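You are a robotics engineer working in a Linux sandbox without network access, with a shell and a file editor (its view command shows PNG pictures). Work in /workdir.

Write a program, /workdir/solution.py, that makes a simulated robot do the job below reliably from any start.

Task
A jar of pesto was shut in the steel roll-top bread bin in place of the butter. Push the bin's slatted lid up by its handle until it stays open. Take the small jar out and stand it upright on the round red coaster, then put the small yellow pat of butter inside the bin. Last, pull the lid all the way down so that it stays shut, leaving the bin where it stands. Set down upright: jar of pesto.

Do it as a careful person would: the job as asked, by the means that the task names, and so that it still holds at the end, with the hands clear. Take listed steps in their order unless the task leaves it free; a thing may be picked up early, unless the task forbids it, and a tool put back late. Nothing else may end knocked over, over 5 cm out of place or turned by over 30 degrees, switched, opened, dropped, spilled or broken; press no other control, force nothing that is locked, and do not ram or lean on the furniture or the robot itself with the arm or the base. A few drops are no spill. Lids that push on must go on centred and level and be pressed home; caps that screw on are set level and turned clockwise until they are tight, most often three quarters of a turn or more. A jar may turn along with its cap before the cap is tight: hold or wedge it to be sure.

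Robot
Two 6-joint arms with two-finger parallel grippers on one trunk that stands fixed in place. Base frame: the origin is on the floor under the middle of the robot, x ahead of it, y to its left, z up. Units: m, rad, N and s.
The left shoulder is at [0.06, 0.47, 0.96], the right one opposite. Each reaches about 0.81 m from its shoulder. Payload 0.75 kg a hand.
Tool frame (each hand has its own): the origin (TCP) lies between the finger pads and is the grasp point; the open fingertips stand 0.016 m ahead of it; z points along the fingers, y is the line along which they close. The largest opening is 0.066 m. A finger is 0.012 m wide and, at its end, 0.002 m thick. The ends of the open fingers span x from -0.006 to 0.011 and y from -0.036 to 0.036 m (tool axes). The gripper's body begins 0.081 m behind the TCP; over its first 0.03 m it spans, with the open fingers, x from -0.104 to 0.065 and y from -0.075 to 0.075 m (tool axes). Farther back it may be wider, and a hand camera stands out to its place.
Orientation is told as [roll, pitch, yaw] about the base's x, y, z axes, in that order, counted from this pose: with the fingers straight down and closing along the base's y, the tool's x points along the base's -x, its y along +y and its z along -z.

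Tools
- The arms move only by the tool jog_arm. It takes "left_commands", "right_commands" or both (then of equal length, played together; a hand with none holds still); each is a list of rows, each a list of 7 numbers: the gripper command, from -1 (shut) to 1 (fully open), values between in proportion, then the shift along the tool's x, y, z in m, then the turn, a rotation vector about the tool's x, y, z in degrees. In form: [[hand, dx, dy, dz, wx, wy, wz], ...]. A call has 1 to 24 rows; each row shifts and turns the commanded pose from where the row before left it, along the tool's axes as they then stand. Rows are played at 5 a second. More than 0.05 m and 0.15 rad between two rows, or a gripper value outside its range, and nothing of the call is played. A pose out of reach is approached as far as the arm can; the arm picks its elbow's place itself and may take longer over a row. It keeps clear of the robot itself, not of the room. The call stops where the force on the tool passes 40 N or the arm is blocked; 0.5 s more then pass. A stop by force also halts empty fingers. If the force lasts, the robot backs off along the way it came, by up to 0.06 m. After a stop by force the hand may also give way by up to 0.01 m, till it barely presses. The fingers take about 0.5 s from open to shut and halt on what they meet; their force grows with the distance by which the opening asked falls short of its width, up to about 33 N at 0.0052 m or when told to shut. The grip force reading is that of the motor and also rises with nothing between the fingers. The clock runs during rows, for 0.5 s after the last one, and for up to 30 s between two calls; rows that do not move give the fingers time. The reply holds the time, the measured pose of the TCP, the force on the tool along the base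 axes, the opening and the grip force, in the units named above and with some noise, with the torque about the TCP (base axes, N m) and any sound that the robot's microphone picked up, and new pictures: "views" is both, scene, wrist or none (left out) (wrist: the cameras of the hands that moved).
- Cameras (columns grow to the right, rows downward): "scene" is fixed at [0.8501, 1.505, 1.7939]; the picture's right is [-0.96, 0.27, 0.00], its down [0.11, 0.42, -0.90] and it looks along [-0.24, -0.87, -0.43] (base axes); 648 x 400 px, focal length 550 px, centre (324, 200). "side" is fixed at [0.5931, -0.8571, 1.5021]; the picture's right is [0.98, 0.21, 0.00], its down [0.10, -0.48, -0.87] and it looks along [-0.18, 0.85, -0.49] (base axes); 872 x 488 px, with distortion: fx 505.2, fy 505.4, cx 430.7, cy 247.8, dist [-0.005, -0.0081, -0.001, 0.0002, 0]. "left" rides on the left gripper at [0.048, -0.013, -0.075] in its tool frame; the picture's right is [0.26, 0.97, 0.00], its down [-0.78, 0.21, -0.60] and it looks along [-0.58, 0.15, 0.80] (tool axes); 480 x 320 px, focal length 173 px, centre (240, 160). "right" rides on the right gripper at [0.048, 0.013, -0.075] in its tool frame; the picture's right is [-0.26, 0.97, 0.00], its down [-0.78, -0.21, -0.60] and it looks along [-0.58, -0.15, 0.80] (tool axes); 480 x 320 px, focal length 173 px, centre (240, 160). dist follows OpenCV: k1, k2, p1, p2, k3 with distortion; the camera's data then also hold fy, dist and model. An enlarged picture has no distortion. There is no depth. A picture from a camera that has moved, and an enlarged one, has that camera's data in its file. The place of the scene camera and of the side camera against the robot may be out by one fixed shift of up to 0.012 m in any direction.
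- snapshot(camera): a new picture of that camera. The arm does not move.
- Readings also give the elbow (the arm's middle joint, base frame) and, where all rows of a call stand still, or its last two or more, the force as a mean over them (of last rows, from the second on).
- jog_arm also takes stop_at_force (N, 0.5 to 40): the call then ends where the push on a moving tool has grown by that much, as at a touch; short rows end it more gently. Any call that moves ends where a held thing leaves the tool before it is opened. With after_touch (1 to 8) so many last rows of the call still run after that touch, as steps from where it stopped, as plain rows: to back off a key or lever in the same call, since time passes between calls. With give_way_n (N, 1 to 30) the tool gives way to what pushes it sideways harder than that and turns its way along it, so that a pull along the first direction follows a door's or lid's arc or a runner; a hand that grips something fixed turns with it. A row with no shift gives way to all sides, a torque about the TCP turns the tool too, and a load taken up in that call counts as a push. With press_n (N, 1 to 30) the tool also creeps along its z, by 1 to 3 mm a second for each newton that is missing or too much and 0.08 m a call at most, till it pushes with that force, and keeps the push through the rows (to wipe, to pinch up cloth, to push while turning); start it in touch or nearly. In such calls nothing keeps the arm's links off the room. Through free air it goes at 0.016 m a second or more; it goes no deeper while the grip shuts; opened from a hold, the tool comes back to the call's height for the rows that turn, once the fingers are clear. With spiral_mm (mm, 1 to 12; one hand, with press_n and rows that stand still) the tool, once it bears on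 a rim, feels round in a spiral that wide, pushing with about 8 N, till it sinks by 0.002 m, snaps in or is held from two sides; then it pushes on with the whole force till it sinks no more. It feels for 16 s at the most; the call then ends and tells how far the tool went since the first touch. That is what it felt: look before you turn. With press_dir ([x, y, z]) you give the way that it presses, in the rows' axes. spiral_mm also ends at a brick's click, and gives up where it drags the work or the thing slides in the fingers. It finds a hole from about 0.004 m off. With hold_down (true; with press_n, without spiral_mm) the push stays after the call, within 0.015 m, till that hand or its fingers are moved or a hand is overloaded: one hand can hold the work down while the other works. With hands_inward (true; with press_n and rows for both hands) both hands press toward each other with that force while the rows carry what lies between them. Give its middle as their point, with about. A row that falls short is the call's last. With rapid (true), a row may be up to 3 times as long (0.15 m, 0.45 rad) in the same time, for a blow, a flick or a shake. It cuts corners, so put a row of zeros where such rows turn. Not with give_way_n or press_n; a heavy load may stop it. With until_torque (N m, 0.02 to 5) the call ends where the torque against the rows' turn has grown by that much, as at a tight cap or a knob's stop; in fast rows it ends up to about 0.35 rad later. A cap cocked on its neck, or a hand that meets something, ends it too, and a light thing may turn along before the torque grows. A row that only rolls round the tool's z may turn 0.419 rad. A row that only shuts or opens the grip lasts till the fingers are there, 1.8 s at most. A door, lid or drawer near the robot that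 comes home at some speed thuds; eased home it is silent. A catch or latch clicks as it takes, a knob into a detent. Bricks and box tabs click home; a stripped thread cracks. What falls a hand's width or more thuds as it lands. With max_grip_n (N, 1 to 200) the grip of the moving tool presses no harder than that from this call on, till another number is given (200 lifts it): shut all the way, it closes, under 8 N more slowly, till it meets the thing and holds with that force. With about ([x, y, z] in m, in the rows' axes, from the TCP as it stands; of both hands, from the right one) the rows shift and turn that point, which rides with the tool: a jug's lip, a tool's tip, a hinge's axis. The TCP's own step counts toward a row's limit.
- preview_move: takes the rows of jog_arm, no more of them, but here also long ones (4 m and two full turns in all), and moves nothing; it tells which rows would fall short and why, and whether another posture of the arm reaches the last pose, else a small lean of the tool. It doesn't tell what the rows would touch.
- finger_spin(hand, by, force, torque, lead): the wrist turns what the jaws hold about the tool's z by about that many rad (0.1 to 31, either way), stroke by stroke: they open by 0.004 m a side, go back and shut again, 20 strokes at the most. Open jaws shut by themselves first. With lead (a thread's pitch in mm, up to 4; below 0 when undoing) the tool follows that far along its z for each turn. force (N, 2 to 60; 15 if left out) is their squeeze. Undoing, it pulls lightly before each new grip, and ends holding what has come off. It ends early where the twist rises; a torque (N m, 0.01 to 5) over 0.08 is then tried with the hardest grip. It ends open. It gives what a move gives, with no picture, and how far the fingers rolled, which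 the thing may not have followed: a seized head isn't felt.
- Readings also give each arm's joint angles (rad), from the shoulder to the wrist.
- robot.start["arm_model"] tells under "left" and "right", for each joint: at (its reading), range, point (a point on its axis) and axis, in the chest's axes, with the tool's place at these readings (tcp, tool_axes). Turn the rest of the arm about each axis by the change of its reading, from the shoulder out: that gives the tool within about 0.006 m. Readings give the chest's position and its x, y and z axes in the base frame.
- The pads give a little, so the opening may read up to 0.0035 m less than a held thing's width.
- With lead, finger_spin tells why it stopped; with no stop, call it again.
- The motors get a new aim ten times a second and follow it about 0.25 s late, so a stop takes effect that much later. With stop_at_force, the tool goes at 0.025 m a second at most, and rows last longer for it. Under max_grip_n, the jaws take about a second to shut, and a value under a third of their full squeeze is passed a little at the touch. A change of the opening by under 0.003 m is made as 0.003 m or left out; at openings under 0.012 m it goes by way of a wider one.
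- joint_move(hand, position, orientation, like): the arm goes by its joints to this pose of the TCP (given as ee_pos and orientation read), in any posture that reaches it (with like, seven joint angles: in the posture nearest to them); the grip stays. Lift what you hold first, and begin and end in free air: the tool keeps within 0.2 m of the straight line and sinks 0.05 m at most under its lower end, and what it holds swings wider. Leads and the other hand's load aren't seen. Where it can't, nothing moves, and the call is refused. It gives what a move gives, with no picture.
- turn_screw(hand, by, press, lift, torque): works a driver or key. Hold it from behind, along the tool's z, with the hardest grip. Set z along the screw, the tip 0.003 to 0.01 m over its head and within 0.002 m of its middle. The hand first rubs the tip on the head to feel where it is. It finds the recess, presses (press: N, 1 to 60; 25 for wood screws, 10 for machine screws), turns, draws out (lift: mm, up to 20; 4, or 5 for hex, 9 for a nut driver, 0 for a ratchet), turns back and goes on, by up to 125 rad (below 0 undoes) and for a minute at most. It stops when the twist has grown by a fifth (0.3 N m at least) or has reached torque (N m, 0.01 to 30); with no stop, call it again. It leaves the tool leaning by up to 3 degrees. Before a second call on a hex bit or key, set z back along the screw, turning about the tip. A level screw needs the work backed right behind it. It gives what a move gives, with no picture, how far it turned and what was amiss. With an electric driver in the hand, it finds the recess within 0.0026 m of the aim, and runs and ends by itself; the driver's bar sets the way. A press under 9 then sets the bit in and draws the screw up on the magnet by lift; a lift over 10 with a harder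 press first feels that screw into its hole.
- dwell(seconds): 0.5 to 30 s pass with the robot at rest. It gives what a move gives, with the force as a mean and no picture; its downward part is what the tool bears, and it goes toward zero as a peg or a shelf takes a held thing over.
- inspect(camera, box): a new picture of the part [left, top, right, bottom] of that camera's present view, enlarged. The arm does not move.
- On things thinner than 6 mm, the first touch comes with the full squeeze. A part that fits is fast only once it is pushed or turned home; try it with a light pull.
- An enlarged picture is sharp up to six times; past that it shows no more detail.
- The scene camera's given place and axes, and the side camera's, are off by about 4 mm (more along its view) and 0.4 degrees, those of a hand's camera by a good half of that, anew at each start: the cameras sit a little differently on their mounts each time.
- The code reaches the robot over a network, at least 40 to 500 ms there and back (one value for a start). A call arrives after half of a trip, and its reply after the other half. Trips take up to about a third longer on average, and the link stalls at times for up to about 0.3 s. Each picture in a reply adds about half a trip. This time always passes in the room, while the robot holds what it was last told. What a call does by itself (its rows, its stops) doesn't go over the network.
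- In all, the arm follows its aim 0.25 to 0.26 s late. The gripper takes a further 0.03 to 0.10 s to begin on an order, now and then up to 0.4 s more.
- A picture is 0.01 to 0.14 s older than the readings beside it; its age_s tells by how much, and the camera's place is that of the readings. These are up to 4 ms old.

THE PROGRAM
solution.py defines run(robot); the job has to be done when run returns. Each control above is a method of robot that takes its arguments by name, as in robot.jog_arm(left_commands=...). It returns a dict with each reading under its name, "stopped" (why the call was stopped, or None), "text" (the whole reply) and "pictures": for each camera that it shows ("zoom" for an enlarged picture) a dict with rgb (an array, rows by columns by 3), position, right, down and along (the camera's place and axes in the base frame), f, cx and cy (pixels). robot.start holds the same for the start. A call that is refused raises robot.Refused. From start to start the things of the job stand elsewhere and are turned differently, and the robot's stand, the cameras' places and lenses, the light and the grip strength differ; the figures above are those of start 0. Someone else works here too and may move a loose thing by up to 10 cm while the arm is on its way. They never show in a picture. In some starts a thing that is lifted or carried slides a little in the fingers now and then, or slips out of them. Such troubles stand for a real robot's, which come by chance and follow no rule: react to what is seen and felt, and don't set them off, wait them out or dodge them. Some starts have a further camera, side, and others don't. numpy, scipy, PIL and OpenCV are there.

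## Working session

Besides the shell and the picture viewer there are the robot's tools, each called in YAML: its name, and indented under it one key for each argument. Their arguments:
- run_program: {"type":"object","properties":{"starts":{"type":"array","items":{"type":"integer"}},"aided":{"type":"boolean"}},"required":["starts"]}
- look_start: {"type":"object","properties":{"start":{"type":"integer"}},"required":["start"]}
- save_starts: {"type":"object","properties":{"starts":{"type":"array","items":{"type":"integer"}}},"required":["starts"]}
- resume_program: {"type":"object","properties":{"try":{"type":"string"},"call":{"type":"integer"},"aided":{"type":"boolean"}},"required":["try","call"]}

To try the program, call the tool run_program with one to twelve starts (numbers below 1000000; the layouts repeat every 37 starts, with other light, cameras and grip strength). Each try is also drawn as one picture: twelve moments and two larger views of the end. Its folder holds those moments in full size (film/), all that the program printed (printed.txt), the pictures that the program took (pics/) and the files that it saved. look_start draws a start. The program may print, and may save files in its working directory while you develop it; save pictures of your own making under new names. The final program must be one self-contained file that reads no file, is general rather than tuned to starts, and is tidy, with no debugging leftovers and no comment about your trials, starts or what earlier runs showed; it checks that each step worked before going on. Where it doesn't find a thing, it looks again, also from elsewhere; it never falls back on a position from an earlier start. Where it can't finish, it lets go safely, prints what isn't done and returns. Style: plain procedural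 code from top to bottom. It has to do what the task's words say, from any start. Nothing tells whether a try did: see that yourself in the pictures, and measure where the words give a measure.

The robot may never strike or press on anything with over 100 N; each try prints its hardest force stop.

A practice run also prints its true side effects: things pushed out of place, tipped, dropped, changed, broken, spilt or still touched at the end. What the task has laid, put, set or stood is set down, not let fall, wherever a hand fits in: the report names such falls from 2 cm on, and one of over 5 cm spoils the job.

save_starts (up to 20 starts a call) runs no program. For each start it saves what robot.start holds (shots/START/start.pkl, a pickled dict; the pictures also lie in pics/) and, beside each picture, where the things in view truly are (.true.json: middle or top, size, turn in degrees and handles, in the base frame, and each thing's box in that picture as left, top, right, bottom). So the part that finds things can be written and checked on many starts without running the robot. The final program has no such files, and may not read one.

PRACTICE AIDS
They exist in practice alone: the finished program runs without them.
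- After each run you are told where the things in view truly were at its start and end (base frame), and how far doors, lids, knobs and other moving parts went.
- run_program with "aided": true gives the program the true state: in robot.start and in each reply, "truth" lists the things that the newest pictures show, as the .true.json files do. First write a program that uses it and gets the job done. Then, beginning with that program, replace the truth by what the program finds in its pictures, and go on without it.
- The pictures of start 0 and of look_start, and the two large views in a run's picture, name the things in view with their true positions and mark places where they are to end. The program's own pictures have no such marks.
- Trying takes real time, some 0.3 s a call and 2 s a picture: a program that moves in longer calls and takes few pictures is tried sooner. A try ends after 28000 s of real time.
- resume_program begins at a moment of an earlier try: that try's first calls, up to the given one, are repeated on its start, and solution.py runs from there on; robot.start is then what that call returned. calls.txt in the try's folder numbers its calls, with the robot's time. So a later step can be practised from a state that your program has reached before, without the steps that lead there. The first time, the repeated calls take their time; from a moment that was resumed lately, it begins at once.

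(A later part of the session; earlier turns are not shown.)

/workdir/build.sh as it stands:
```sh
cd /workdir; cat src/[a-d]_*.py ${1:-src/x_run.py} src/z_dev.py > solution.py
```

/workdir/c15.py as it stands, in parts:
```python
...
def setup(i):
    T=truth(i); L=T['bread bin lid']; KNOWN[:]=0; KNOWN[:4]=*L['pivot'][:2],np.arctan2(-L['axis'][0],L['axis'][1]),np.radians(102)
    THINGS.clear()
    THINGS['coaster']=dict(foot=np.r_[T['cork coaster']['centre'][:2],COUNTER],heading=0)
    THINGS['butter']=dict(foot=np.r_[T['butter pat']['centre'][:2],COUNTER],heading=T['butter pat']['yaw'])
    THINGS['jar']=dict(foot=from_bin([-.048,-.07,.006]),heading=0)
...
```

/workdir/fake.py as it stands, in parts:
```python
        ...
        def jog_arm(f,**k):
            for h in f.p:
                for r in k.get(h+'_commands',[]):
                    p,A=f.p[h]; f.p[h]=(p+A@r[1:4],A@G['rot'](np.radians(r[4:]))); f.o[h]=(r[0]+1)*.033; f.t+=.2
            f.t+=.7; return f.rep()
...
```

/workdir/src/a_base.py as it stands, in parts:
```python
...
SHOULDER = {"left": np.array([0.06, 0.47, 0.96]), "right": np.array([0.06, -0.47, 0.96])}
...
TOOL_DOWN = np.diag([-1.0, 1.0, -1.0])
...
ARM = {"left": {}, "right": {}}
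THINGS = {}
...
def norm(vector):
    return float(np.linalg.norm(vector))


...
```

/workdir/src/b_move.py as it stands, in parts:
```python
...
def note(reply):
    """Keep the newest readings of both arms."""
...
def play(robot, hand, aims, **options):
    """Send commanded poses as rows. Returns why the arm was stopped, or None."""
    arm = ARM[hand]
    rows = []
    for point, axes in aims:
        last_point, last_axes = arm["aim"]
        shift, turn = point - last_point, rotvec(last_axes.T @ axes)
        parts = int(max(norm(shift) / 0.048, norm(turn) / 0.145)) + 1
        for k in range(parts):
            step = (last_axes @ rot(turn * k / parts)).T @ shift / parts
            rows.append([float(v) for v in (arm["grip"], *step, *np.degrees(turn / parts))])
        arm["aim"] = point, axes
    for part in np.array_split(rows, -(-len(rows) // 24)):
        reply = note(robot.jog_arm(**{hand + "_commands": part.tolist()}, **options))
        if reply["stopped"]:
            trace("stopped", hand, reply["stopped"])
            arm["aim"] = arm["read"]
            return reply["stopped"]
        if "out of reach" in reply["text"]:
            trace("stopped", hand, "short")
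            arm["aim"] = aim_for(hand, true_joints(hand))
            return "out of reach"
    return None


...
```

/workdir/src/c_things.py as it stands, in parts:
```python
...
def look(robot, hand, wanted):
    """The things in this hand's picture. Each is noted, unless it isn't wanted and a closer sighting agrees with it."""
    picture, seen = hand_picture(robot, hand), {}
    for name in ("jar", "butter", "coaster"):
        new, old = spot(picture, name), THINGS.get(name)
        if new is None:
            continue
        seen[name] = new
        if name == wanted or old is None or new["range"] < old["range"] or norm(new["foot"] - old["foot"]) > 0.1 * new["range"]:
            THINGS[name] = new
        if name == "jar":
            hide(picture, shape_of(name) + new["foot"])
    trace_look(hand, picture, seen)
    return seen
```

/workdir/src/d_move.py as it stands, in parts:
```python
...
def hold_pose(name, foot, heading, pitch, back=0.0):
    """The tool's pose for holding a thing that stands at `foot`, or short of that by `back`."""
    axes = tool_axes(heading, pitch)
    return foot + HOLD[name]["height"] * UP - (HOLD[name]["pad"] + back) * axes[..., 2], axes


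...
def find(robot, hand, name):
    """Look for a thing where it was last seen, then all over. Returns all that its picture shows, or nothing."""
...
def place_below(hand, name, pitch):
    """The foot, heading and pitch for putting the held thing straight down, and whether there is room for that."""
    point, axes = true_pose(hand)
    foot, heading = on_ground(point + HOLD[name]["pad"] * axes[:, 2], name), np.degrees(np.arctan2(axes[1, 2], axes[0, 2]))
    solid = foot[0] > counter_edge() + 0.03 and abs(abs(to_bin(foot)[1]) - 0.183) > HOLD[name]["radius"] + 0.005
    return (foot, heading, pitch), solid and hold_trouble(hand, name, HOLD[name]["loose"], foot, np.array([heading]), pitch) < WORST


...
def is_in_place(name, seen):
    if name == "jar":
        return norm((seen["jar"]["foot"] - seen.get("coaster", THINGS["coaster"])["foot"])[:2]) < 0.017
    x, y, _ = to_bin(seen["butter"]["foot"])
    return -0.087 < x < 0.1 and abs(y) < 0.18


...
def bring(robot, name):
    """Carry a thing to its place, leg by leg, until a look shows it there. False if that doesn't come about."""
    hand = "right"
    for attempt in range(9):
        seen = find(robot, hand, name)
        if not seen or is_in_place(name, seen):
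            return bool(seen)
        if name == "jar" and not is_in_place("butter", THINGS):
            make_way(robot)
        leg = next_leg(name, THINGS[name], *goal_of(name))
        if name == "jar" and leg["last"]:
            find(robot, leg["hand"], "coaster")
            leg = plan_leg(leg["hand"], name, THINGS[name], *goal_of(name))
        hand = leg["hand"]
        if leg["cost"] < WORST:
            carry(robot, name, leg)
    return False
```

View /workdir/v/a.png

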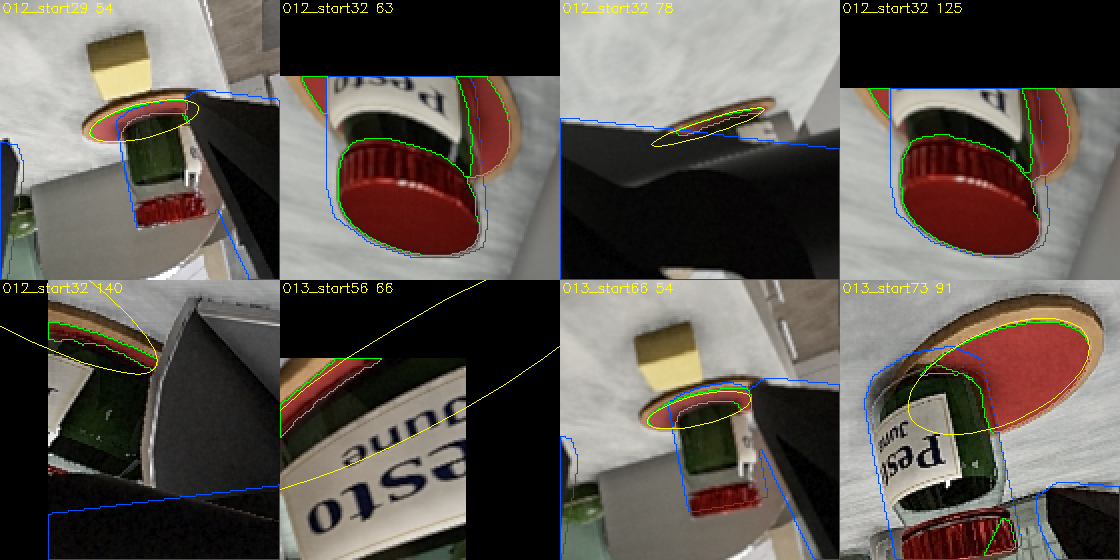

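```bash
cd /workdir && python3 - <<'E'
p='src/c_things.py'; s=open(p).read()
s=s.replace('''    """The things in this hand's picture. Each is noted, unless it isn't wanted and a closer sighting agrees with it."""''','''    """The things in this hand's picture. The wanted one is noted, and so is any that is new, closer or clearly moved."""''')
s=s.replace('''        if name == wanted or old is None or new["range"] < old["range"] or norm(new["foot"] - old["foot"]) > 0.1 * new["range"]:
            THINGS[name] = new
''','''        if name == wanted or old is None:
            THINGS[name] = new
        elif new["sure"] > 0.55 and (new["range"] < old["range"] or norm(new["foot"] - old["foot"]) > 0.1 * new["range"]):
            THINGS[name] = new
''')
open(p,'w').write(s)
p='src/d_move.py'; s=open(p).read()
s=s.replace('''        seen = find(robot, hand, name)
        if not seen or is_in_place(name, seen):
''','''        seen = find(robot, hand, name)
        if seen and name == "jar" and "coaster" not in seen and is_in_place(name, seen):
            seen.update(find(robot, hand, "coaster"))
        if not seen or is_in_place(name, seen):
''')
open(p,'w').write(s)
p='src/b_move.py'; s=open(p).read()
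s=s.replace('''        reply = note(robot.jog_arm(**{hand + "_commands": part.tolist()}, **options))
''','''        try:
            reply = note(robot.jog_arm(**{hand + "_commands": part.tolist()}, **options))
        except robot.Refused:
            reply = {"stopped": "refused"}
''')
open(p,'w').write(s)
E
sh build.sh; cat > c23.py <<'E'
from c15 import *
setup(3)
for h in ARM: ARM[h].update(read=(SHOULDER[h]+[.24,0,.198],TOOL_DOWN),opening=.048,load=np.zeros((0,3)))
f=THINGS['jar']['foot']; del THINGS['jar']
for d in ([0,0,0],[-.04,0,0],[-.1,0,0],[-.03,-.11,0],[-.03,-.2,0]):
    ARM['right']['read']=hold_pose('jar',f+d+np.array([0,0,.02]),30,38)
    print(d,place_below('right','jar',38))
E
OMP_NUM_THREADS=1 python3 c23.py; OMP_NUM_THREADS=1 timeout 300 python3 c15.py none 0 17 36 3
```

```text
[0, 0, 0] ((array([0.53537416, 0.09462431, 0.916     ]), np.float64(29.999999999999993), 38), array([False]))
[-0.04, 0, 0] ((array([0.50833211, 0.11115889, 0.916     ]), np.float64(30.000000000000004), 38), array([False]))
[-0.1, 0, 0] ((array([0.46, 0.13, 0.91]), np.float64(30.00000000000001), 38), np.False_)
[-0.03, -0.11, 0] ((array([0.53 , 0.02 , 0.916]), np.float64(30.000000000000018), 38), np.False_)
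[-0.03, -0.2, 0] ((array([ 0.53, -0.07,  0.91]), np.float64(29.999999999999996), 38), array([ True]))
17 ok  | r 0.1  26/54 g33 e1.17 >  29/58 g36 e1.86 [ -30 -528][g19 w0.58 r0.3 e1.21 h12 v0] l 1.3 -10/40 g35 e1.66 > -12/40 g47 e1.76 [-87 -80][g21 w0.67 r0.9 e1.59][g20 w0.57 r1.0 e1.69 h51 v0] r 0.5  30/27 g18 e0.90 >   6/27 g26 e1.76 [g25 w0.61 r1.1 e1.20][g14 w0.60 r1.5 e1.02 h75 v117] | r 1.3  31/51 g32 e1.95 >  27/37 g16 e0.95 [ -96 -100][g16 w0.50 r0.8 e0.92 h17 v170] l 0.1 -63/51 g31 e1.68 > -21/53 g21 e1.63 [-60 -66][g19 w0.45 r0.5 e1.61 h31 v0] 21.4s
36 ok  | r 0.1   8/51 g31 e1.11 >  -4/56 g34 e1.76 [ -30 -511][g19 w0.57 r0.4 e1.16 h19 v0] r 0.4  15/28 g16 e0.92 >  -3/28 g27 e1.82 [g25 w0.72 r1.1 e1.19][g15 w0.62 r1.5 e1.03 h116 v0] | r 0.5  -7/49 g30 e1.85 >  27/37 g20 e0.93 [-61 -52][g15 w0.47 r1.1 e0.90 h47 v192] 7.6s
 3 ok  | l 2.0  -6/23 g21 e1.63 > -40/23 g14 e0.75 [g26 w0.65 r1.6 e1.59][g15 w0.39 r1.6 e0.72 h127 v0] | r 1.5 -15/46 g28 e1.01 >  28/29 g15 e0.89 [ -96 -100][g16 w0.59 r1.0 e0.87 h91 v150] l 0.1 -62/50 g30 e1.51 > -13/49 g26 e1.47 [-54 -60][g20 w0.40 r0.5 e1.44 h20 v0] 14.7s
```

run_program:
  starts: [49,60,51,48,73,75,76,79,82,85,93,97]
  aided: true

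```text
start 49: the program ran to its end; ended at 237 s after 98 calls; force stops 0; side effects: none; picture: runs/014_start49/film.png
truly, at the start (base frame, m): bread bin lid middle [0.453, 0.157, 0.992], turned to -0.0 degrees (shut 0.0, open 105.0); jar of pesto middle [0.496, 0.091, 0.951], turned -85.0 degrees; cork coaster middle [0.565, -0.14, 0.912], turned 134.0 degrees; butter pat middle [0.533, -0.261, 0.917], turned 85.0 degrees; pasta roller gap dial middle [0.552, -0.711, 0.985], turned to 0.0 degrees (shut 0.0, open 120.0)
truly, at the end (base frame, m): bread bin lid middle [0.452, 0.157, 0.992], turned to -0.0 degrees (shut 0.0, open 105.0); jar of pesto middle [0.565, -0.145, 0.95], turned -43.0 degrees; cork coaster middle [0.565, -0.14, 0.912], turned 134.0 degrees; butter pat middle [0.48, 0.107, 0.923], turned 124.0 degrees; pasta roller gap dial middle [0.552, -0.711, 0.985], turned to 0.0 degrees (shut 0.0, open 120.0); bread bin middle [0.535, 0.164, 0.973], turned -85.0 degrees
truly, parts that move: bread bin lid turns from 0 (shut) to 105 (open) degrees: -0 at the start, -0 to 102.6 on the way, -0 at the end; pasta roller gap dial turns from 0 (shut) to 120 (open) degrees: 0 at the start, 0 to 0 on the way, 0 at the end; baking top drawer slides from 0 (shut) to 377 (open) mm: 0 at the start, 0 to 0 on the way, 0 at the end; spring scale pan slides from -2 (shut) to 22 (open) mm: -0 at the start, -0 to -0 on the way, -0 at the end; nut cracker lever turns from 0 (shut) to 80 (open) degrees: -0 at the start, -0 to -0 on the way, -0 at the end; nut cracker ram slides from 0 (shut) to 35 (open) mm: -0 at the start, -0 to -0 on the way, -0 at the end; salad spinner crank turns from 0 (shut) to 360 (open) degrees: -0 at the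 start, -0 to -0 on the way, -0 at the end; salad spinner lid turns from 0 (shut) to 100 (open) degrees: -0 at the start, -0 to -0 on the way, -0 at the end
[135] !no pick
Done: the jar stands on the coaster, the butter is in the bin and the lid is shut.

start 60: the program ran to its end; ended at 381 s after 185 calls; force stops 0; side effects: cork coaster01 was pushed out of place; picture: runs/014_start60/film.png
truly, at the start (base frame, m): bread bin lid middle [0.473, 0.2, 0.992], turned to -0.0 degrees (shut 0.0, open 105.0); jar of pesto middle [0.51, 0.13, 0.951], turned -90.0 degrees; cork coaster middle [0.573, -0.101, 0.912], turned 104.0 degrees; butter pat middle [0.515, -0.251, 0.917], turned 170.0 degrees; pasta roller gap dial middle [0.552, -0.661, 0.985], turned to 0.0 degrees (shut 0.0, open 120.0); pasta roller back roller middle [0.568, -0.77, 0.998], turned to 0.0 degrees (shut 0.0, open 360.0); bread bin middle [0.556, 0.2, 0.973], turned -90.0 degrees; pasta roller crank middle [0.551, -0.801, 0.998], turned to 0.0 degrees (shut 0.0, open 360.0)
truly, at the end (base frame, m): bread bin lid middle [0.472, 0.2, 0.992], turned to -0.0 degrees (shut 0.0, open 105.0); jar of pesto middle [0.638, -0.072, 0.95], turned -24.0 degrees; cork coaster middle [0.638, -0.069, 0.912], turned 114.0 degrees; butter pat middle [0.484, 0.095, 0.923], turned 111.0 degrees; pasta roller gap dial middle [0.552, -0.661, 0.985], turned to 0.0 degrees (shut 0.0, open 120.0); pasta roller back roller middle [0.568, -0.77, 0.998], turned to 0.0 degrees (shut 0.0, open 360.0); pasta roller crank middle [0.551, -0.801, 0.998], turned to 0.0 degrees (shut 0.0, open 360.0); bread bin middle [0.555, 0.2, 0.973], turned -90.0 degrees
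truly, parts that move: bread bin lid turns from 0 (shut) to 105 (open) degrees: -0 at the start, -0 to 102.7 on the way, -0 at the end; pasta roller gap dial turns from 0 (shut) to 120 (open) degrees: 0 at the start, 0 to 0 on the way, 0 at the end; pasta roller back roller turns from 0 (shut) to 360 (open) degrees: 0 at the start, 0 to 0 on the way, 0 at the end; pasta roller crank turns from 0 (shut) to 360 (open) degrees: 0 at the start, 0 to 0 on the way, 0 at the end; spring scale needle turns from 0 (shut) to 320 (open) degrees: -0 at the start, -0 to -0 on the way, -0 at the end; nut cracker lever turns from 0 (shut) to 80 (open) degrees: -0 at the start, -0 to -0 on the way, -0 at the end; spring scale pan slides from -2 (shut) to 22 (open) mm: -0 at the start, -0 to -0 on the way, -0 at the end; baking top drawer slides from 0 (shut) to 377 (open) mm: 0 at the start, 0 to 0 on the way, 0 at the end
[148] !lost 0.0444 [ True] [ 0.011 -0.296  0.09 ]
[153] stopped right short
[210] !no pick
[257] !lost 0.0492 [ True] [ 0.076 -0.269  0.047]
Done: the jar stands on the coaster, the butter is in the bin and the lid is shut.

start 51: the program ran to its end; ended at 208 s after 87 calls; force stops 0; side effects: none; picture: runs/014_start51/film.png
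truly, at the start (base frame, m): bread bin lid middle [0.473, 0.15, 0.992], turned to -0.0 degrees (shut 0.0, open 105.0); jar of pesto middle [0.51, 0.08, 0.951], turned -90.0 degrees; cork coaster middle [0.617, -0.217, 0.912], turned 108.0 degrees; butter pat middle [0.637, -0.374, 0.917], turned 35.0 degrees; pasta roller gap dial middle [0.552, -0.711, 0.985], turned to 0.0 degrees (shut 0.0, open 120.0)
truly, at the end (base frame, m): bread bin lid middle [0.473, 0.149, 0.992], turned to -0.0 degrees (shut 0.0, open 105.0); jar of pesto middle [0.608, -0.214, 0.95], turned -112.0 degrees; cork coaster middle [0.617, -0.217, 0.912], turned 108.0 degrees; butter pat middle [0.488, 0.048, 0.923], turned 13.0 degrees; pasta roller gap dial middle [0.552, -0.711, 0.985], turned to 0.0 degrees (shut 0.0, open 120.0)
truly, parts that move: bread bin lid turns from 0 (shut) to 105 (open) degrees: -0 at the start, -0 to 102.4 on the way, -0 at the end; pasta roller gap dial turns from 0 (shut) to 120 (open) degrees: 0 at the start, 0 to 0 on the way, 0 at the end; spring scale needle turns from 0 (shut) to 320 (open) degrees: -0 at the start, -0 to -0 on the way, -0 at the end; nut cracker lever turns from 0 (shut) to 80 (open) degrees: -0 at the start, -0 to -0 on the way, -0 at the end; spring scale pan slides from -2 (shut) to 22 (open) mm: -0 at the start, -0 to -0 on the way, -0 at the end; baking top drawer slides from 0 (shut) to 377 (open) mm: 0 at the start, 0 to 0 on the way, 0 at the end; nut cracker ram slides from 0 (shut) to 35 (open) mm: -0 at the start, -0 to -0 on the way, -0 at the end; baking second drawer slides from 0 (shut) to 377 (open) mm: 0 at the start, 0 to 0 on the way, 0 at the end
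Done: the jar stands on the coaster, the butter is in the bin and the lid is shut.

start 48: the program ran to its end; ended at 233 s after 90 calls; force stops 0; side effects: none; picture: runs/014_start48/film.png
truly, at the start (base frame, m): bread bin lid middle [0.473, 0.2, 0.992], turned to -0.0 degrees (shut 0.0, open 105.0); cork coaster middle [0.474, -0.051, 0.912], turned -94.0 degrees; butter pat middle [0.467, -0.256, 0.917], turned -131.0 degrees; bread bin top [0.555, 0.2, 0.916], turned -90.0 degrees; pasta roller gap dial middle [0.552, -0.661, 0.985], turned to 0.0 degrees (shut 0.0, open 120.0); pasta roller back roller middle [0.568, -0.77, 0.998], turned to 0.0 degrees (shut 0.0, open 360.0); bread bin middle [0.556, 0.2, 0.973], turned -90.0 degrees; pasta roller crank middle [0.551, -0.801, 0.998], turned to 0.0 degrees (shut 0.0, open 360.0)
truly, at the end (base frame, m): bread bin lid middle [0.475, 0.198, 0.992], turned to -0.0 degrees (shut 0.0, open 105.0); jar of pesto middle [0.475, -0.054, 0.95], turned -75.0 degrees; cork coaster middle [0.477, -0.052, 0.912], turned -95.0 degrees; butter pat middle [0.493, 0.1, 0.923], turned -160.0 degrees; bread bin top [0.556, 0.199, 0.916], turned -90.0 degrees; pasta roller gap dial middle [0.552, -0.661, 0.985], turned to 0.0 degrees (shut 0.0, open 120.0); pasta roller back roller middle [0.568, -0.77, 0.998], turned to 0.0 degrees (shut 0.0, open 360.0); pasta roller crank middle [0.551, -0.801, 0.998], turned to 0.0 degrees (shut 0.0, open 360.0); bread bin middle [0.557, 0.199, 0.973], turned -90.0 degrees
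truly, parts that move: bread bin lid turns from 0 (shut) to 105 (open) degrees: -0 at the start, -0 to 103.1 on the way, -0 at the end; pasta roller gap dial turns from 0 (shut) to 120 (open) degrees: 0 at the start, 0 to 0 on the way, 0 at the end; pasta roller back roller turns from 0 (shut) to 360 (open) degrees: 0 at the start, 0 to 0 on the way, 0 at the end; pasta roller crank turns from 0 (shut) to 360 (open) degrees: 0 at the start, 0 to 0 on the way, 0 at the end; nut cracker lever turns from 0 (shut) to 80 (open) degrees: -0 at the start, -0 to -0 on the way, -0 at the end; baking top drawer slides from 0 (shut) to 377 (open) mm: 0 at the start, 0 to 0 on the way, 0 at the end; spring scale pan slides from -2 (shut) to 22 (open) mm: -0 at the start, -0 to -0 on the way, -0 at the end; nut cracker ram slides from 0 (shut) to 35 (open) mm: -0 at the start, -0 to -0 on the way, -0 at the end
Done: the jar stands on the coaster, the butter is in the bin and the lid is shut.

start 73: the program ran to its end; ended at 269 s after 122 calls; force stops 0; side effects: none; picture: runs/014_start73/film.png
truly, at the start (base frame, m): bread bin lid middle [0.523, 0.1, 0.992], turned to -0.0 degrees (shut 0.0, open 105.0); jar of pesto middle [0.56, 0.03, 0.951], turned -90.0 degrees; cork coaster middle [0.561, -0.231, 0.912], turned 142.0 degrees; butter pat middle [0.665, -0.222, 0.917], turned -172.0 degrees
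truly, at the end (base frame, m): bread bin lid middle [0.524, 0.099, 0.992], turned to -0.0 degrees (shut 0.0, open 105.0); jar of pesto middle [0.557, -0.243, 0.95], turned 5.0 degrees; cork coaster middle [0.561, -0.231, 0.912], turned 142.0 degrees; butter pat middle [0.546, -0.004, 0.923], turned -168.0 degrees
truly, parts that move: bread bin lid turns from 0 (shut) to 105 (open) degrees: -0 at the start, -0 to 102.6 on the way, -0 at the end; spring scale needle turns from 0 (shut) to 320 (open) degrees: -0 at the start, -0 to -0 on the way, -0 at the end; nut cracker lever turns from 0 (shut) to 80 (open) degrees: -0 at the start, -0 to -0 on the way, -0 at the end; spring scale pan slides from -2 (shut) to 22 (open) mm: -0 at the start, -0 to -0 on the way, -0 at the end; baking top drawer slides from 0 (shut) to 377 (open) mm: 0 at the start, 0 to 0 on the way, 0 at the end; nut cracker ram slides from 0 (shut) to 35 (open) mm: -0 at the start, -0 to -0 on the way, -0 at the end; baking second drawer slides from 0 (shut) to 377 (open) mm: 0 at the start, 0 to 0 on the way, 0 at the end; salad spinner lid turns from 0 (shut) to 100 (open) degrees: -0 at the start, -0 to -0 on the way, -0 at the end
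Done: the jar stands on the coaster, the butter is in the bin and the lid is shut.

start 75: the program ran to its end; ended at 311 s after 111 calls; force stops 0; side effects: none; picture: runs/014_start75/film.png
truly, at the start (base frame, m): bread bin lid middle [0.523, 0.2, 0.992], turned to -0.0 degrees (shut 0.0, open 105.0); jar of pesto middle [0.56, 0.13, 0.951], turned -90.0 degrees; cork coaster middle [0.536, -0.072, 0.912], turned -37.0 degrees; butter pat middle [0.654, -0.32, 0.917], turned -58.0 degrees; pasta roller gap dial middle [0.602, -0.661, 0.985], turned to 0.0 degrees (shut 0.0, open 120.0)
truly, at the end (base frame, m): bread bin lid middle [0.525, 0.198, 0.992], turned to -0.0 degrees (shut 0.0, open 105.0); jar of pesto middle [0.534, -0.072, 0.95], turned -87.0 degrees; cork coaster middle [0.536, -0.072, 0.912], turned -37.0 degrees; butter pat middle [0.555, 0.125, 0.923], turned -16.0 degrees; pasta roller gap dial middle [0.602, -0.661, 0.985], turned to 0.0 degrees (shut 0.0, open 120.0)
truly, parts that move: bread bin lid turns from 0 (shut) to 105 (open) degrees: -0 at the start, -0 to 102.6 on the way, -0 at the end; pasta roller gap dial turns from 0 (shut) to 120 (open) degrees: 0 at the start, 0 to 0 on the way, 0 at the end; spring scale needle turns from 0 (shut) to 320 (open) degrees: -0 at the start, -0 to -0 on the way, -0 at the end; baking top drawer slides from 0 (shut) to 377 (open) mm: 0 at the start, 0 to 0 on the way, 0 at the end; spring scale pan slides from -2 (shut) to 22 (open) mm: -0 at the start, -0 to -0 on the way, -0 at the end; nut cracker ram slides from 0 (shut) to 35 (open) mm: -0 at the start, -0 to -0 on the way, -0 at the end; baking second drawer slides from 0 (shut) to 377 (open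) mm: 0 at the start, 0 to 0 on the way, 0 at the end; nut cracker lever turns from 0 (shut) to 80 (open) degrees: -0 at the start, -0 to -0 on the way, -0 at the end
[97] !no pick
Done: the jar stands on the coaster, the butter is in the bin and the lid is shut.

start 76: the program ran to its end; ended at 191 s after 83 calls; force stops 0; side effects: pesto jar01 tipped; pesto jar01 on the floor; pesto jar01 was dropped, not set down; picture: runs/014_start76/film.png
truly, at the start (base frame, m): bread bin lid middle [0.523, 0.15, 0.992], turned to -0.0 degrees (shut 0.0, open 105.0); jar of pesto middle [0.56, 0.08, 0.951], turned -90.0 degrees; cork coaster middle [0.637, -0.154, 0.912], turned -110.0 degrees; butter pat middle [0.543, -0.2, 0.917], turned -26.0 degrees; pasta roller gap dial middle [0.602, -0.711, 0.985], turned to 0.0 degrees (shut 0.0, open 120.0)
truly, at the end (base frame, m): bread bin lid middle [0.575, 0.148, 1.137], turned to 101.4 degrees (shut 0.0, open 105.0); jar of pesto middle [-0.055, 0.471, 0.025], turned 150.0 degrees; cork coaster middle [0.637, -0.154, 0.912], turned -110.0 degrees; butter pat middle [0.543, -0.2, 0.917], turned -26.0 degrees; bread bin top [0.606, 0.149, 0.916], turned -90.0 degrees; pasta roller gap dial middle [0.602, -0.711, 0.985], turned to 0.0 degrees (shut 0.0, open 120.0)
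truly, parts that move: bread bin lid turns from 0 (shut) to 105 (open) degrees: -0 at the start, -0 to 101.5 on the way, 101.4 at the end; pasta roller gap dial turns from 0 (shut) to 120 (open) degrees: 0 at the start, 0 to 0 on the way, 0 at the end; nut cracker lever turns from 0 (shut) to 80 (open) degrees: -0 at the start, -0 to -0 on the way, -0 at the end; spring scale pan slides from -2 (shut) to 22 (open) mm: -0 at the start, -0 to -0 on the way, -0 at the end; baking top drawer slides from 0 (shut) to 377 (open) mm: 0 at the start, 0 to 0 on the way, 0 at the end; nut cracker ram slides from 0 (shut) to 35 (open) mm: -0 at the start, -0 to -0 on the way, -0 at the end; baking second drawer slides from 0 (shut) to 377 (open) mm: 0 at the start, 0 to 0 on the way, 0 at the end; salad spinner crank turns from 0 (shut) to 360 (open) degrees: -0 at the start, -0 to -0 on the way, -0 at the end
[141] !sound heard: thud
[141] stopped right stopped in row 8 (right hand): the held thing left the tool; the commanded pose is now the measured one
[141] !lost 0.0 False [-0.137 -0.176  0.137]
The jar isn't on the coaster, the butter isn't in the bin and the lid is open.

start 79: the program ran to its end; ended at 300 s after 126 calls; force stops 0; side effects: none; picture: runs/014_start79/film.png
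truly, at the start (base frame, m): bread bin lid middle [0.523, 0.15, 0.992], turned to -0.0 degrees (shut 0.0, open 105.0); jar of pesto middle [0.56, 0.08, 0.951], turned -90.0 degrees; cork coaster middle [0.527, -0.154, 0.912], turned -33.0 degrees; butter pat middle [0.631, -0.35, 0.917], turned -77.0 degrees; pasta roller gap dial middle [0.602, -0.711, 0.985], turned to 0.0 degrees (shut 0.0, open 120.0)
truly, at the end (base frame, m): bread bin lid middle [0.524, 0.149, 0.992], turned to -0.0 degrees (shut 0.0, open 105.0); jar of pesto middle [0.517, -0.158, 0.95], turned -77.0 degrees; cork coaster middle [0.528, -0.153, 0.912], turned -33.0 degrees; butter pat middle [0.548, 0.049, 0.923], turned -73.0 degrees; pasta roller gap dial middle [0.602, -0.711, 0.985], turned to 0.0 degrees (shut 0.0, open 120.0)
truly, parts that move: bread bin lid turns from 0 (shut) to 105 (open) degrees: -0 at the start, -0 to 102.2 on the way, -0 at the end; pasta roller gap dial turns from 0 (shut) to 120 (open) degrees: 0 at the start, 0 to 0 on the way, 0 at the end; nut cracker lever turns from 0 (shut) to 80 (open) degrees: -0 at the start, -0 to -0 on the way, -0 at the end; baking top drawer slides from 0 (shut) to 377 (open) mm: 0 at the start, 0 to 0 on the way, 0 at the end; spring scale pan slides from -2 (shut) to 22 (open) mm: -0 at the start, -0 to -0 on the way, -0 at the end; nut cracker ram slides from 0 (shut) to 35 (open) mm: -0 at the start, -0 to -0 on the way, -0 at the end; baking second drawer slides from 0 (shut) to 377 (open) mm: 0 at the start, 0 to 0 on the way, 0 at the end; salad spinner crank turns from 0 (shut) to 360 (open) degrees: -0 at the start, -0 to -0 on the way, -0 at the end
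[124] !no pick
Done: the jar stands on the coaster, the butter is in the bin and the lid is shut.

start 82: the program ran to its end; ended at 299 s after 118 calls; force stops 0; side effects: none; picture: runs/014_start82/film.png
truly, at the start (base frame, m): bread bin lid middle [0.503, 0.158, 0.992], turned to -0.0 degrees (shut 0.0, open 105.0); jar of pesto middle [0.528, 0.083, 0.951], turned -100.0 degrees; cork coaster middle [0.62, -0.123, 0.912], turned -6.0 degrees; butter pat middle [0.512, -0.346, 0.917], turned 46.0 degrees
truly, at the end (base frame, m): bread bin lid middle [0.502, 0.158, 0.992], turned to -0.0 degrees (shut 0.0, open 105.0); jar of pesto middle [0.616, -0.133, 0.95], turned -66.0 degrees; cork coaster middle [0.62, -0.123, 0.912], turned -6.0 degrees; butter pat middle [0.51, 0.089, 0.923], turned 65.0 degrees
truly, parts that move: bread bin lid turns from 0 (shut) to 105 (open) degrees: -0 at the start, -0 to 102.3 on the way, -0 at the end; baking top drawer slides from 0 (shut) to 377 (open) mm: 0 at the start, 0 to 0 on the way, 0 at the end; nut cracker ram slides from 0 (shut) to 35 (open) mm: -0 at the start, -0 to -0 on the way, -0 at the end; baking second drawer slides from 0 (shut) to 377 (open) mm: 0 at the start, 0 to 0 on the way, 0 at the end; nut cracker lever turns from 0 (shut) to 80 (open) degrees: -0 at the start, -0 to -0 on the way, -0 at the end; spring scale pan slides from -2 (shut) to 22 (open) mm: -0 at the start, -0 to -0 on the way, -0 at the end; salad spinner lid turns from 0 (shut) to 100 (open) degrees: -0 at the start, -0 to -0 on the way, -0 at the end; salad spinner crank turns from 0 (shut) to 360 (open) degrees: -0 at the start, -0 to -0 on the way, -0 at the end
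Done: the jar stands on the coaster, the butter is in the bin and the lid is shut.

start 85: the program ran to its end; ended at 227 s after 88 calls; force stops 0; side effects: none; picture: runs/014_start85/film.png
truly, at the start (base frame, m): bread bin lid middle [0.473, 0.2, 0.992], turned to -0.0 degrees (shut 0.0, open 105.0); jar of pesto middle [0.51, 0.13, 0.951], turned -90.0 degrees; cork coaster middle [0.474, -0.051, 0.912], turned -94.0 degrees; butter pat middle [0.467, -0.256, 0.917], turned -131.0 degrees; pasta roller gap dial middle [0.552, -0.661, 0.985], turned to 0.0 degrees (shut 0.0, open 120.0); pasta roller back roller middle [0.568, -0.77, 0.998], turned to 0.0 degrees (shut 0.0, open 360.0); bread bin middle [0.556, 0.2, 0.973], turned -90.0 degrees; pasta roller crank middle [0.551, -0.801, 0.998], turned to 0.0 degrees (shut 0.0, open 360.0)
truly, at the end (base frame, m): bread bin lid middle [0.474, 0.198, 0.992], turned to -0.0 degrees (shut 0.0, open 105.0); jar of pesto middle [0.464, -0.052, 0.95], turned -80.0 degrees; cork coaster middle [0.474, -0.051, 0.912], turned -95.0 degrees; butter pat middle [0.491, 0.099, 0.923], turned -159.0 degrees; pasta roller gap dial middle [0.552, -0.661, 0.985], turned to 0.0 degrees (shut 0.0, open 120.0); pasta roller back roller middle [0.568, -0.77, 0.998], turned to 0.0 degrees (shut 0.0, open 360.0); pasta roller crank middle [0.551, -0.801, 0.998], turned to 0.0 degrees (shut 0.0, open 360.0); bread bin middle [0.557, 0.199, 0.973], turned -90.0 degrees
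truly, parts that move: bread bin lid turns from 0 (shut) to 105 (open) degrees: -0 at the start, -0 to 102.6 on the way, -0 at the end; pasta roller gap dial turns from 0 (shut) to 120 (open) degrees: 0 at the start, 0 to 0 on the way, 0 at the end; pasta roller back roller turns from 0 (shut) to 360 (open) degrees: 0 at the start, 0 to 0 on the way, 0 at the end; pasta roller crank turns from 0 (shut) to 360 (open) degrees: 0 at the start, 0 to 0 on the way, 0 at the end; baking top drawer slides from 0 (shut) to 377 (open) mm: 0 at the start, 0 to 0 on the way, 0 at the end; spring scale pan slides from -2 (shut) to 22 (open) mm: -0 at the start, -0 to -0 on the way, -0 at the end; nut cracker ram slides from 0 (shut) to 35 (open) mm: -0 at the start, -0 to -0 on the way, -0 at the end; baking second drawer slides from 0 (shut) to 377 (open) mm: 0 at the start, 0 to 0 on the way, 0 at the end
[208] stopped left stopped in row 5 (left hand): the held thing left the tool; the commanded pose is now the measured one
Done: the jar stands on the coaster, the butter is in the bin and the lid is shut.

start 93: the program ran to its end; ended at 302 s after 113 calls; force stops 0; side effects: none; picture: runs/014_start93/film.png
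truly, at the start (base frame, m): bread bin lid middle [0.473, 0.2, 0.992], turned to -0.0 degrees (shut 0.0, open 105.0); jar of pesto middle [0.51, 0.13, 0.951], turned -90.0 degrees; cork coaster middle [0.572, -0.154, 0.912], turned 99.0 degrees; butter pat middle [0.607, -0.283, 0.917], turned -85.0 degrees; pasta roller gap dial middle [0.552, -0.661, 0.985], turned to 0.0 degrees (shut 0.0, open 120.0); pasta roller back roller middle [0.568, -0.77, 0.998], turned to 0.0 degrees (shut 0.0, open 360.0); bread bin middle [0.556, 0.2, 0.973], turned -90.0 degrees; pasta roller crank middle [0.551, -0.801, 0.998], turned to 0.0 degrees (shut 0.0, open 360.0)
truly, at the end (base frame, m): bread bin lid middle [0.472, 0.2, 0.992], turned to -0.0 degrees (shut 0.0, open 105.0); jar of pesto middle [0.572, -0.154, 0.95], turned -114.0 degrees; cork coaster middle [0.572, -0.154, 0.912], turned 99.0 degrees; butter pat middle [0.478, 0.099, 0.923], turned -66.0 degrees; pasta roller gap dial middle [0.552, -0.661, 0.985], turned to 0.0 degrees (shut 0.0, open 120.0); pasta roller back roller middle [0.568, -0.77, 0.998], turned to 0.0 degrees (shut 0.0, open 360.0); pasta roller crank middle [0.551, -0.801, 0.998], turned to 0.0 degrees (shut 0.0, open 360.0); bread bin middle [0.555, 0.2, 0.973], turned -90.0 degrees
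truly, parts that move: bread bin lid turns from 0 (shut) to 105 (open) degrees: -0 at the start, -0 to 103 on the way, -0 at the end; pasta roller gap dial turns from 0 (shut) to 120 (open) degrees: 0 at the start, 0 to 0 on the way, 0 at the end; pasta roller back roller turns from 0 (shut) to 360 (open) degrees: 0 at the start, 0 to 0 on the way, 0 at the end; pasta roller crank turns from 0 (shut) to 360 (open) degrees: 0 at the start, 0 to 0 on the way, 0 at the end; baking top drawer slides from 0 (shut) to 377 (open) mm: 0 at the start, 0 to 0 on the way, 0 at the end; spring scale pan slides from -2 (shut) to 22 (open) mm: -0 at the start, -0 to -0 on the way, -0 at the end; nut cracker ram slides from 0 (shut) to 35 (open) mm: -0 at the start, -0 to -0 on the way, -0 at the end; baking second drawer slides from 0 (shut) to 377 (open) mm: 0 at the start, 0 to 0 on the way, 0 at the end
[99] !no pick
Done: the jar stands on the coaster, the butter is in the bin and the lid is shut.

start 97: the program ran to its end; ended at 325 s after 117 calls; force stops 0; side effects: none; picture: runs/014_start97/film.png
truly, at the start (base frame, m): bread bin lid middle [0.473, 0.2, 0.992], turned to -0.0 degrees (shut 0.0, open 105.0); jar of pesto middle [0.51, 0.13, 0.951], turned -90.0 degrees; cork coaster middle [0.573, -0.101, 0.912], turned 104.0 degrees; butter pat middle [0.515, -0.251, 0.917], turned 170.0 degrees; pasta roller gap dial middle [0.552, -0.661, 0.985], turned to 0.0 degrees (shut 0.0, open 120.0); pasta roller back roller middle [0.568, -0.77, 0.998], turned to 0.0 degrees (shut 0.0, open 360.0); bread bin middle [0.556, 0.2, 0.973], turned -90.0 degrees; pasta roller crank middle [0.551, -0.801, 0.998], turned to 0.0 degrees (shut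 0.0, open 360.0)
truly, at the end (base frame, m): bread bin lid middle [0.474, 0.2, 0.992], turned to -0.0 degrees (shut 0.0, open 105.0); jar of pesto middle [0.566, -0.103, 0.95], turned -112.0 degrees; cork coaster middle [0.573, -0.101, 0.912], turned 104.0 degrees; butter pat middle [0.495, 0.127, 0.923], turned -121.0 degrees; pasta roller gap dial middle [0.552, -0.661, 0.985], turned to 0.0 degrees (shut 0.0, open 120.0); pasta roller back roller middle [0.568, -0.77, 0.998], turned to 0.0 degrees (shut 0.0, open 360.0); pasta roller crank middle [0.551, -0.801, 0.998], turned to 0.0 degrees (shut 0.0, open 360.0); bread bin middle [0.557, 0.2, 0.973], turned -90.0 degrees
truly, parts that move: bread bin lid turns from 0 (shut) to 105 (open) degrees: -0 at the start, -0 to 102.3 on the way, -0 at the end; pasta roller gap dial turns from 0 (shut) to 120 (open) degrees: 0 at the start, 0 to 0 on the way, 0 at the end; pasta roller back roller turns from 0 (shut) to 360 (open) degrees: 0 at the start, 0 to 0 on the way, 0 at the end; pasta roller crank turns from 0 (shut) to 360 (open) degrees: 0 at the start, 0 to 0 on the way, 0 at the end; nut cracker lever turns from 0 (shut) to 80 (open) degrees: -0 at the start, -0 to -0 on the way, -0 at the end; baking top drawer slides from 0 (shut) to 377 (open) mm: 0 at the start, 0 to 0 on the way, 0 at the end; spring scale pan slides from -2 (shut) to 22 (open) mm: -0 at the start, -0 to -0 on the way, -0 at the end; nut cracker ram slides from 0 (shut) to 35 (open) mm: -0 at the start, -0 to -0 on the way, -0 at the end
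Done: the jar stands on the coaster, the butter is in the bin and the lid is shut.
```

```bash
cd /workdir && grep -v "^\[.*\] move.* 0 \|known\|fingers" runs/014_start76/trace.txt | cut -c1-230 | sed -n 1,60p; cat calls.py
```

```text
[0] bin [ 0.61   0.143 -0.006] 2
[0] route right [ 0.03  0.03 -0.03  0.02  0.02  0.03 -0.01 -0.03] gap 118 (ends 290 118) elbow 1.03 wrist 0.98 roll 0.41
[8] sight right fit 0.44 matched 172 of 343, 1.5 sigma
[8] route right [ 0.01 -0.   -0.01  0.07  0.02  0.01 -0.   -0.08] gap 121 (ends 121 291) elbow 1.03 wrist 1.02 roll 0.44
[15] route left [-0.    0.03  0.   -0.08  0.02  0.03  0.01 -0.04] gap 133 (ends 277 133) elbow 1.48 wrist 1.19 roll 0.38
[19] sight left fit 0.41 matched 205 of 419, 2.0 sigma
[26] sight left fit 0.29 matched 87 of 248, 2.7 sigma
[44] !lid 102.1 0.0058 ([0.609, 0.149], 0.6, 101.5)
[53] sight left fit 0.30 matched 165 of 411, 1.9 sigma
[53] route left [ 0.02  0.01 -0.02  0.03  0.01  0.03 -0.01 -0.07] gap 43 (ends 66 153) elbow 1.52 wrist 1.19 roll 0.39
[58] route right [ 0.02  0.01 -0.01 -0.04  0.03  0.04 -0.01 -0.05] gap 76 (ends 282 87) elbow 1.03 wrist 0.97 roll 0.41
[64] sight right fit 0.33 matched 163 of 411, 2.1 sigma
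[68] look 28 right jar 0.50 d0.43 z-0 [-0.05  -0.067] [-2  3] | butter 0.95 d0.30 z-1 [-0.065 -0.347] [4 1] | coaster 0.99 d0.37 z-0 [ 0.027 -0.301] [2 2] |
[72] look 30 right jar 0.87 d0.25 z3 [-0.05 -0.07] [-2  1] | coaster 0.44 d0.30 z0 [ 0.03  -0.303] [5 1] |
[72] clear 0.1396542989238154 0.07008039067966601 0.13965418440459773
[72] !leg jar left 1.1 [-17.  42.] [-18.  42.] [-0.087 -0.08 ]
[72] route right [ 0.01  0.04 -0.04  0.1   0.03  0.   -0.01 -0.04] gap 22 (ends 22 283) elbow 1.21 wrist 0.74 roll 0.16
[84] route left [ 0.    0.01 -0.02  0.01 -0.01  0.   -0.01  0.01] gap 21 (ends 154 21) elbow 1.49 wrist 0.64 roll 0.70
[90] look 33 left jar 0.96 d0.17 z0 [-0.046 -0.068] [2 3] |
[93] grip before left jar opening 0.0659 tcp-foot [ 0.3 -0.1 44.8]
[96] grip gripped left jar opening 0.049 tcp-foot [ 1.3 -1.1 45.2]
[98] route left [-0.03  0.    0.01 -0.06  0.01  0.02  0.01 -0.1 ] gap 20 (ends 29 20) elbow 1.39 wrist 0.50 roll 0.92
[105] grip down left jar opening 0.049 tcp-foot [ 1.  -1.5 45.3]
[111] look 45 left jar 0.94 d0.25 z3 [-0.089 -0.082] [1 3] |
[111] clear 0.1396542989238154 0.07008039067966601 0.13965418440459773
[111] route left [-0.    0.03  0.   -0.04 -0.    0.04  0.01 -0.07] gap 29 (ends 29 153) elbow 1.59 wrist 0.80 roll 0.05
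[118] route right [ 0.03 -0.   -0.01 -0.09  0.02  0.01  0.   -0.04] gap 112 (ends 286 112) elbow 1.35 wrist 0.90 roll 0.02
[123] look 48 right coaster 0.98 d0.25 z3 [ 0.026 -0.301] [1 2] |
[123] !leg jar right 0.2 [28. 34.] [59. 34.] [ 0.025 -0.3  ]
[123] route right [-0.03 -0.    0.05  0.02 -0.05 -0.    0.    0.17] gap 23 (ends 112 23) elbow 1.23 wrist 0.60 roll 0.87
[129] look 50 right jar 0.93 d0.16 z2 [-0.085 -0.086] [5 0] | coaster 0.49 d0.32 z0 [ 0.039 -0.312] [14 -8] |
[133] grip before right jar opening 0.0659 tcp-foot [-2.1  0.1 43.8]
[135] grip gripped right jar opening 0.049 tcp-foot [-1.6 -0.2 44.1]
[137] route right [-0.08 -0.    0.08  0.04 -0.08 -0.05  0.02  0.31] gap 13 (ends 22 25) elbow 1.08 wrist 0.51 roll 0.97
[141] !sound heard: thud
[141] stopped right stopped in row 8 (right hand): the held thing left the tool; the commanded pose is now the measured one
[141] !lost 0.0 False [-0.137 -0.176  0.137]
[141] grip down right jar opening 0.0 tcp-foot [ -1.2  -1.  137. ]
[147] move right 1 [-0.7 -0.3  3.5]
[149] look 60 right butter 0.95 d0.27 z-1 [-0.064 -0.347] [6 1] | coaster 0.99 d0.34 z1 [ 0.028 -0.301] [3 3] |
[151] look 62 right butter 0.87 d0.38 z-0 [-0.066 -0.348] [4 0] | coaster 0.77 d0.44 z-1 [ 0.028 -0.302] [3 2] |
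[153] look 64 right coaster 0.97 d0.35 z2 [ 0.025 -0.302] [0 1] |
[156] look 66 right butter 0.95 d0.30 z-1 [-0.066 -0.347] [4 2] | coaster 0.99 d0.37 z-0 [ 0.027 -0.301] [2 2] |
[158] look 68 right butter 0.93 d0.33 z-2 [-0.065 -0.345] [4 4] | coaster 0.99 d0.40 z1 [ 0.025 -0.301] [0 2] |
[161] look 70 right coaster 0.63 d0.44 z1 [ 0.025 -0.301] [0 2] |
[166] look 72 right
[168] look 74 right butter 0.44 d0.36 z-0 [-0.066 -0.353] [ 4 -5] | coaster 0.98 d0.40 z0 [ 0.029 -0.306] [ 4 -3] |
[171] look 76 right butter 0.91 d0.31 z-0 [-0.067 -0.351] [ 3 -3] | coaster 0.99 d0.37 z-0 [ 0.026 -0.305] [ 1 -1] |
[173] look 78 right butter 0.90 d0.30 z-4 [-0.065 -0.349] [ 4 -1] | coaster 0.98 d0.36 z-1 [ 0.025 -0.304] [ 0 -1] |
[176] look 80 right
[180] look 82 right
[180] route left [-0.    0.01 -0.03 -0.11  0.    0.   -0.   -0.14] gap 152 (ends 152 153) elbow 1.57 wrist 1.72 roll 0.02
[184] route right [ 0.01  0.03 -0.02  0.05  0.03  0.02 -0.   -0.07] gap 81 (ends 104 283) elbow 0.99 wrist 0.83 roll 0.61
[191] !end
import pickle,sys,numpy as np
L=pickle.load(open(f'/workdir/runs/{sys.argv[1]}/log.pkl','rb')); a,b=map(float,sys.argv[2:4])
for i,(m,k,r,st) in enumerate(L):
    if 'time_s' in r and a<=r['time_s']<=b and k:
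        h='left' if 'left_commands' in k or k.get('camera')=='left' else 'right'
        rows=k.get(h+'_commands',[])
        tr=[(t['name'][:3],t['centre'],t.get('tilt')) for t in r.get('truth') or [] if t['name'] in sys.argv[4:]]
        print(i,r['time_s'],m[:4],h[0],len(rows),'g%.2f'%rows[-1][0] if rows else '',k.get('max_grip_n',''),r[h+'_ee_pos'],'F',r[h+'_wrist_force'],'o',r[h+'_opening'],r[h+'_grasp_force'],(r['stopped'] or '')[:50],*tr)
```

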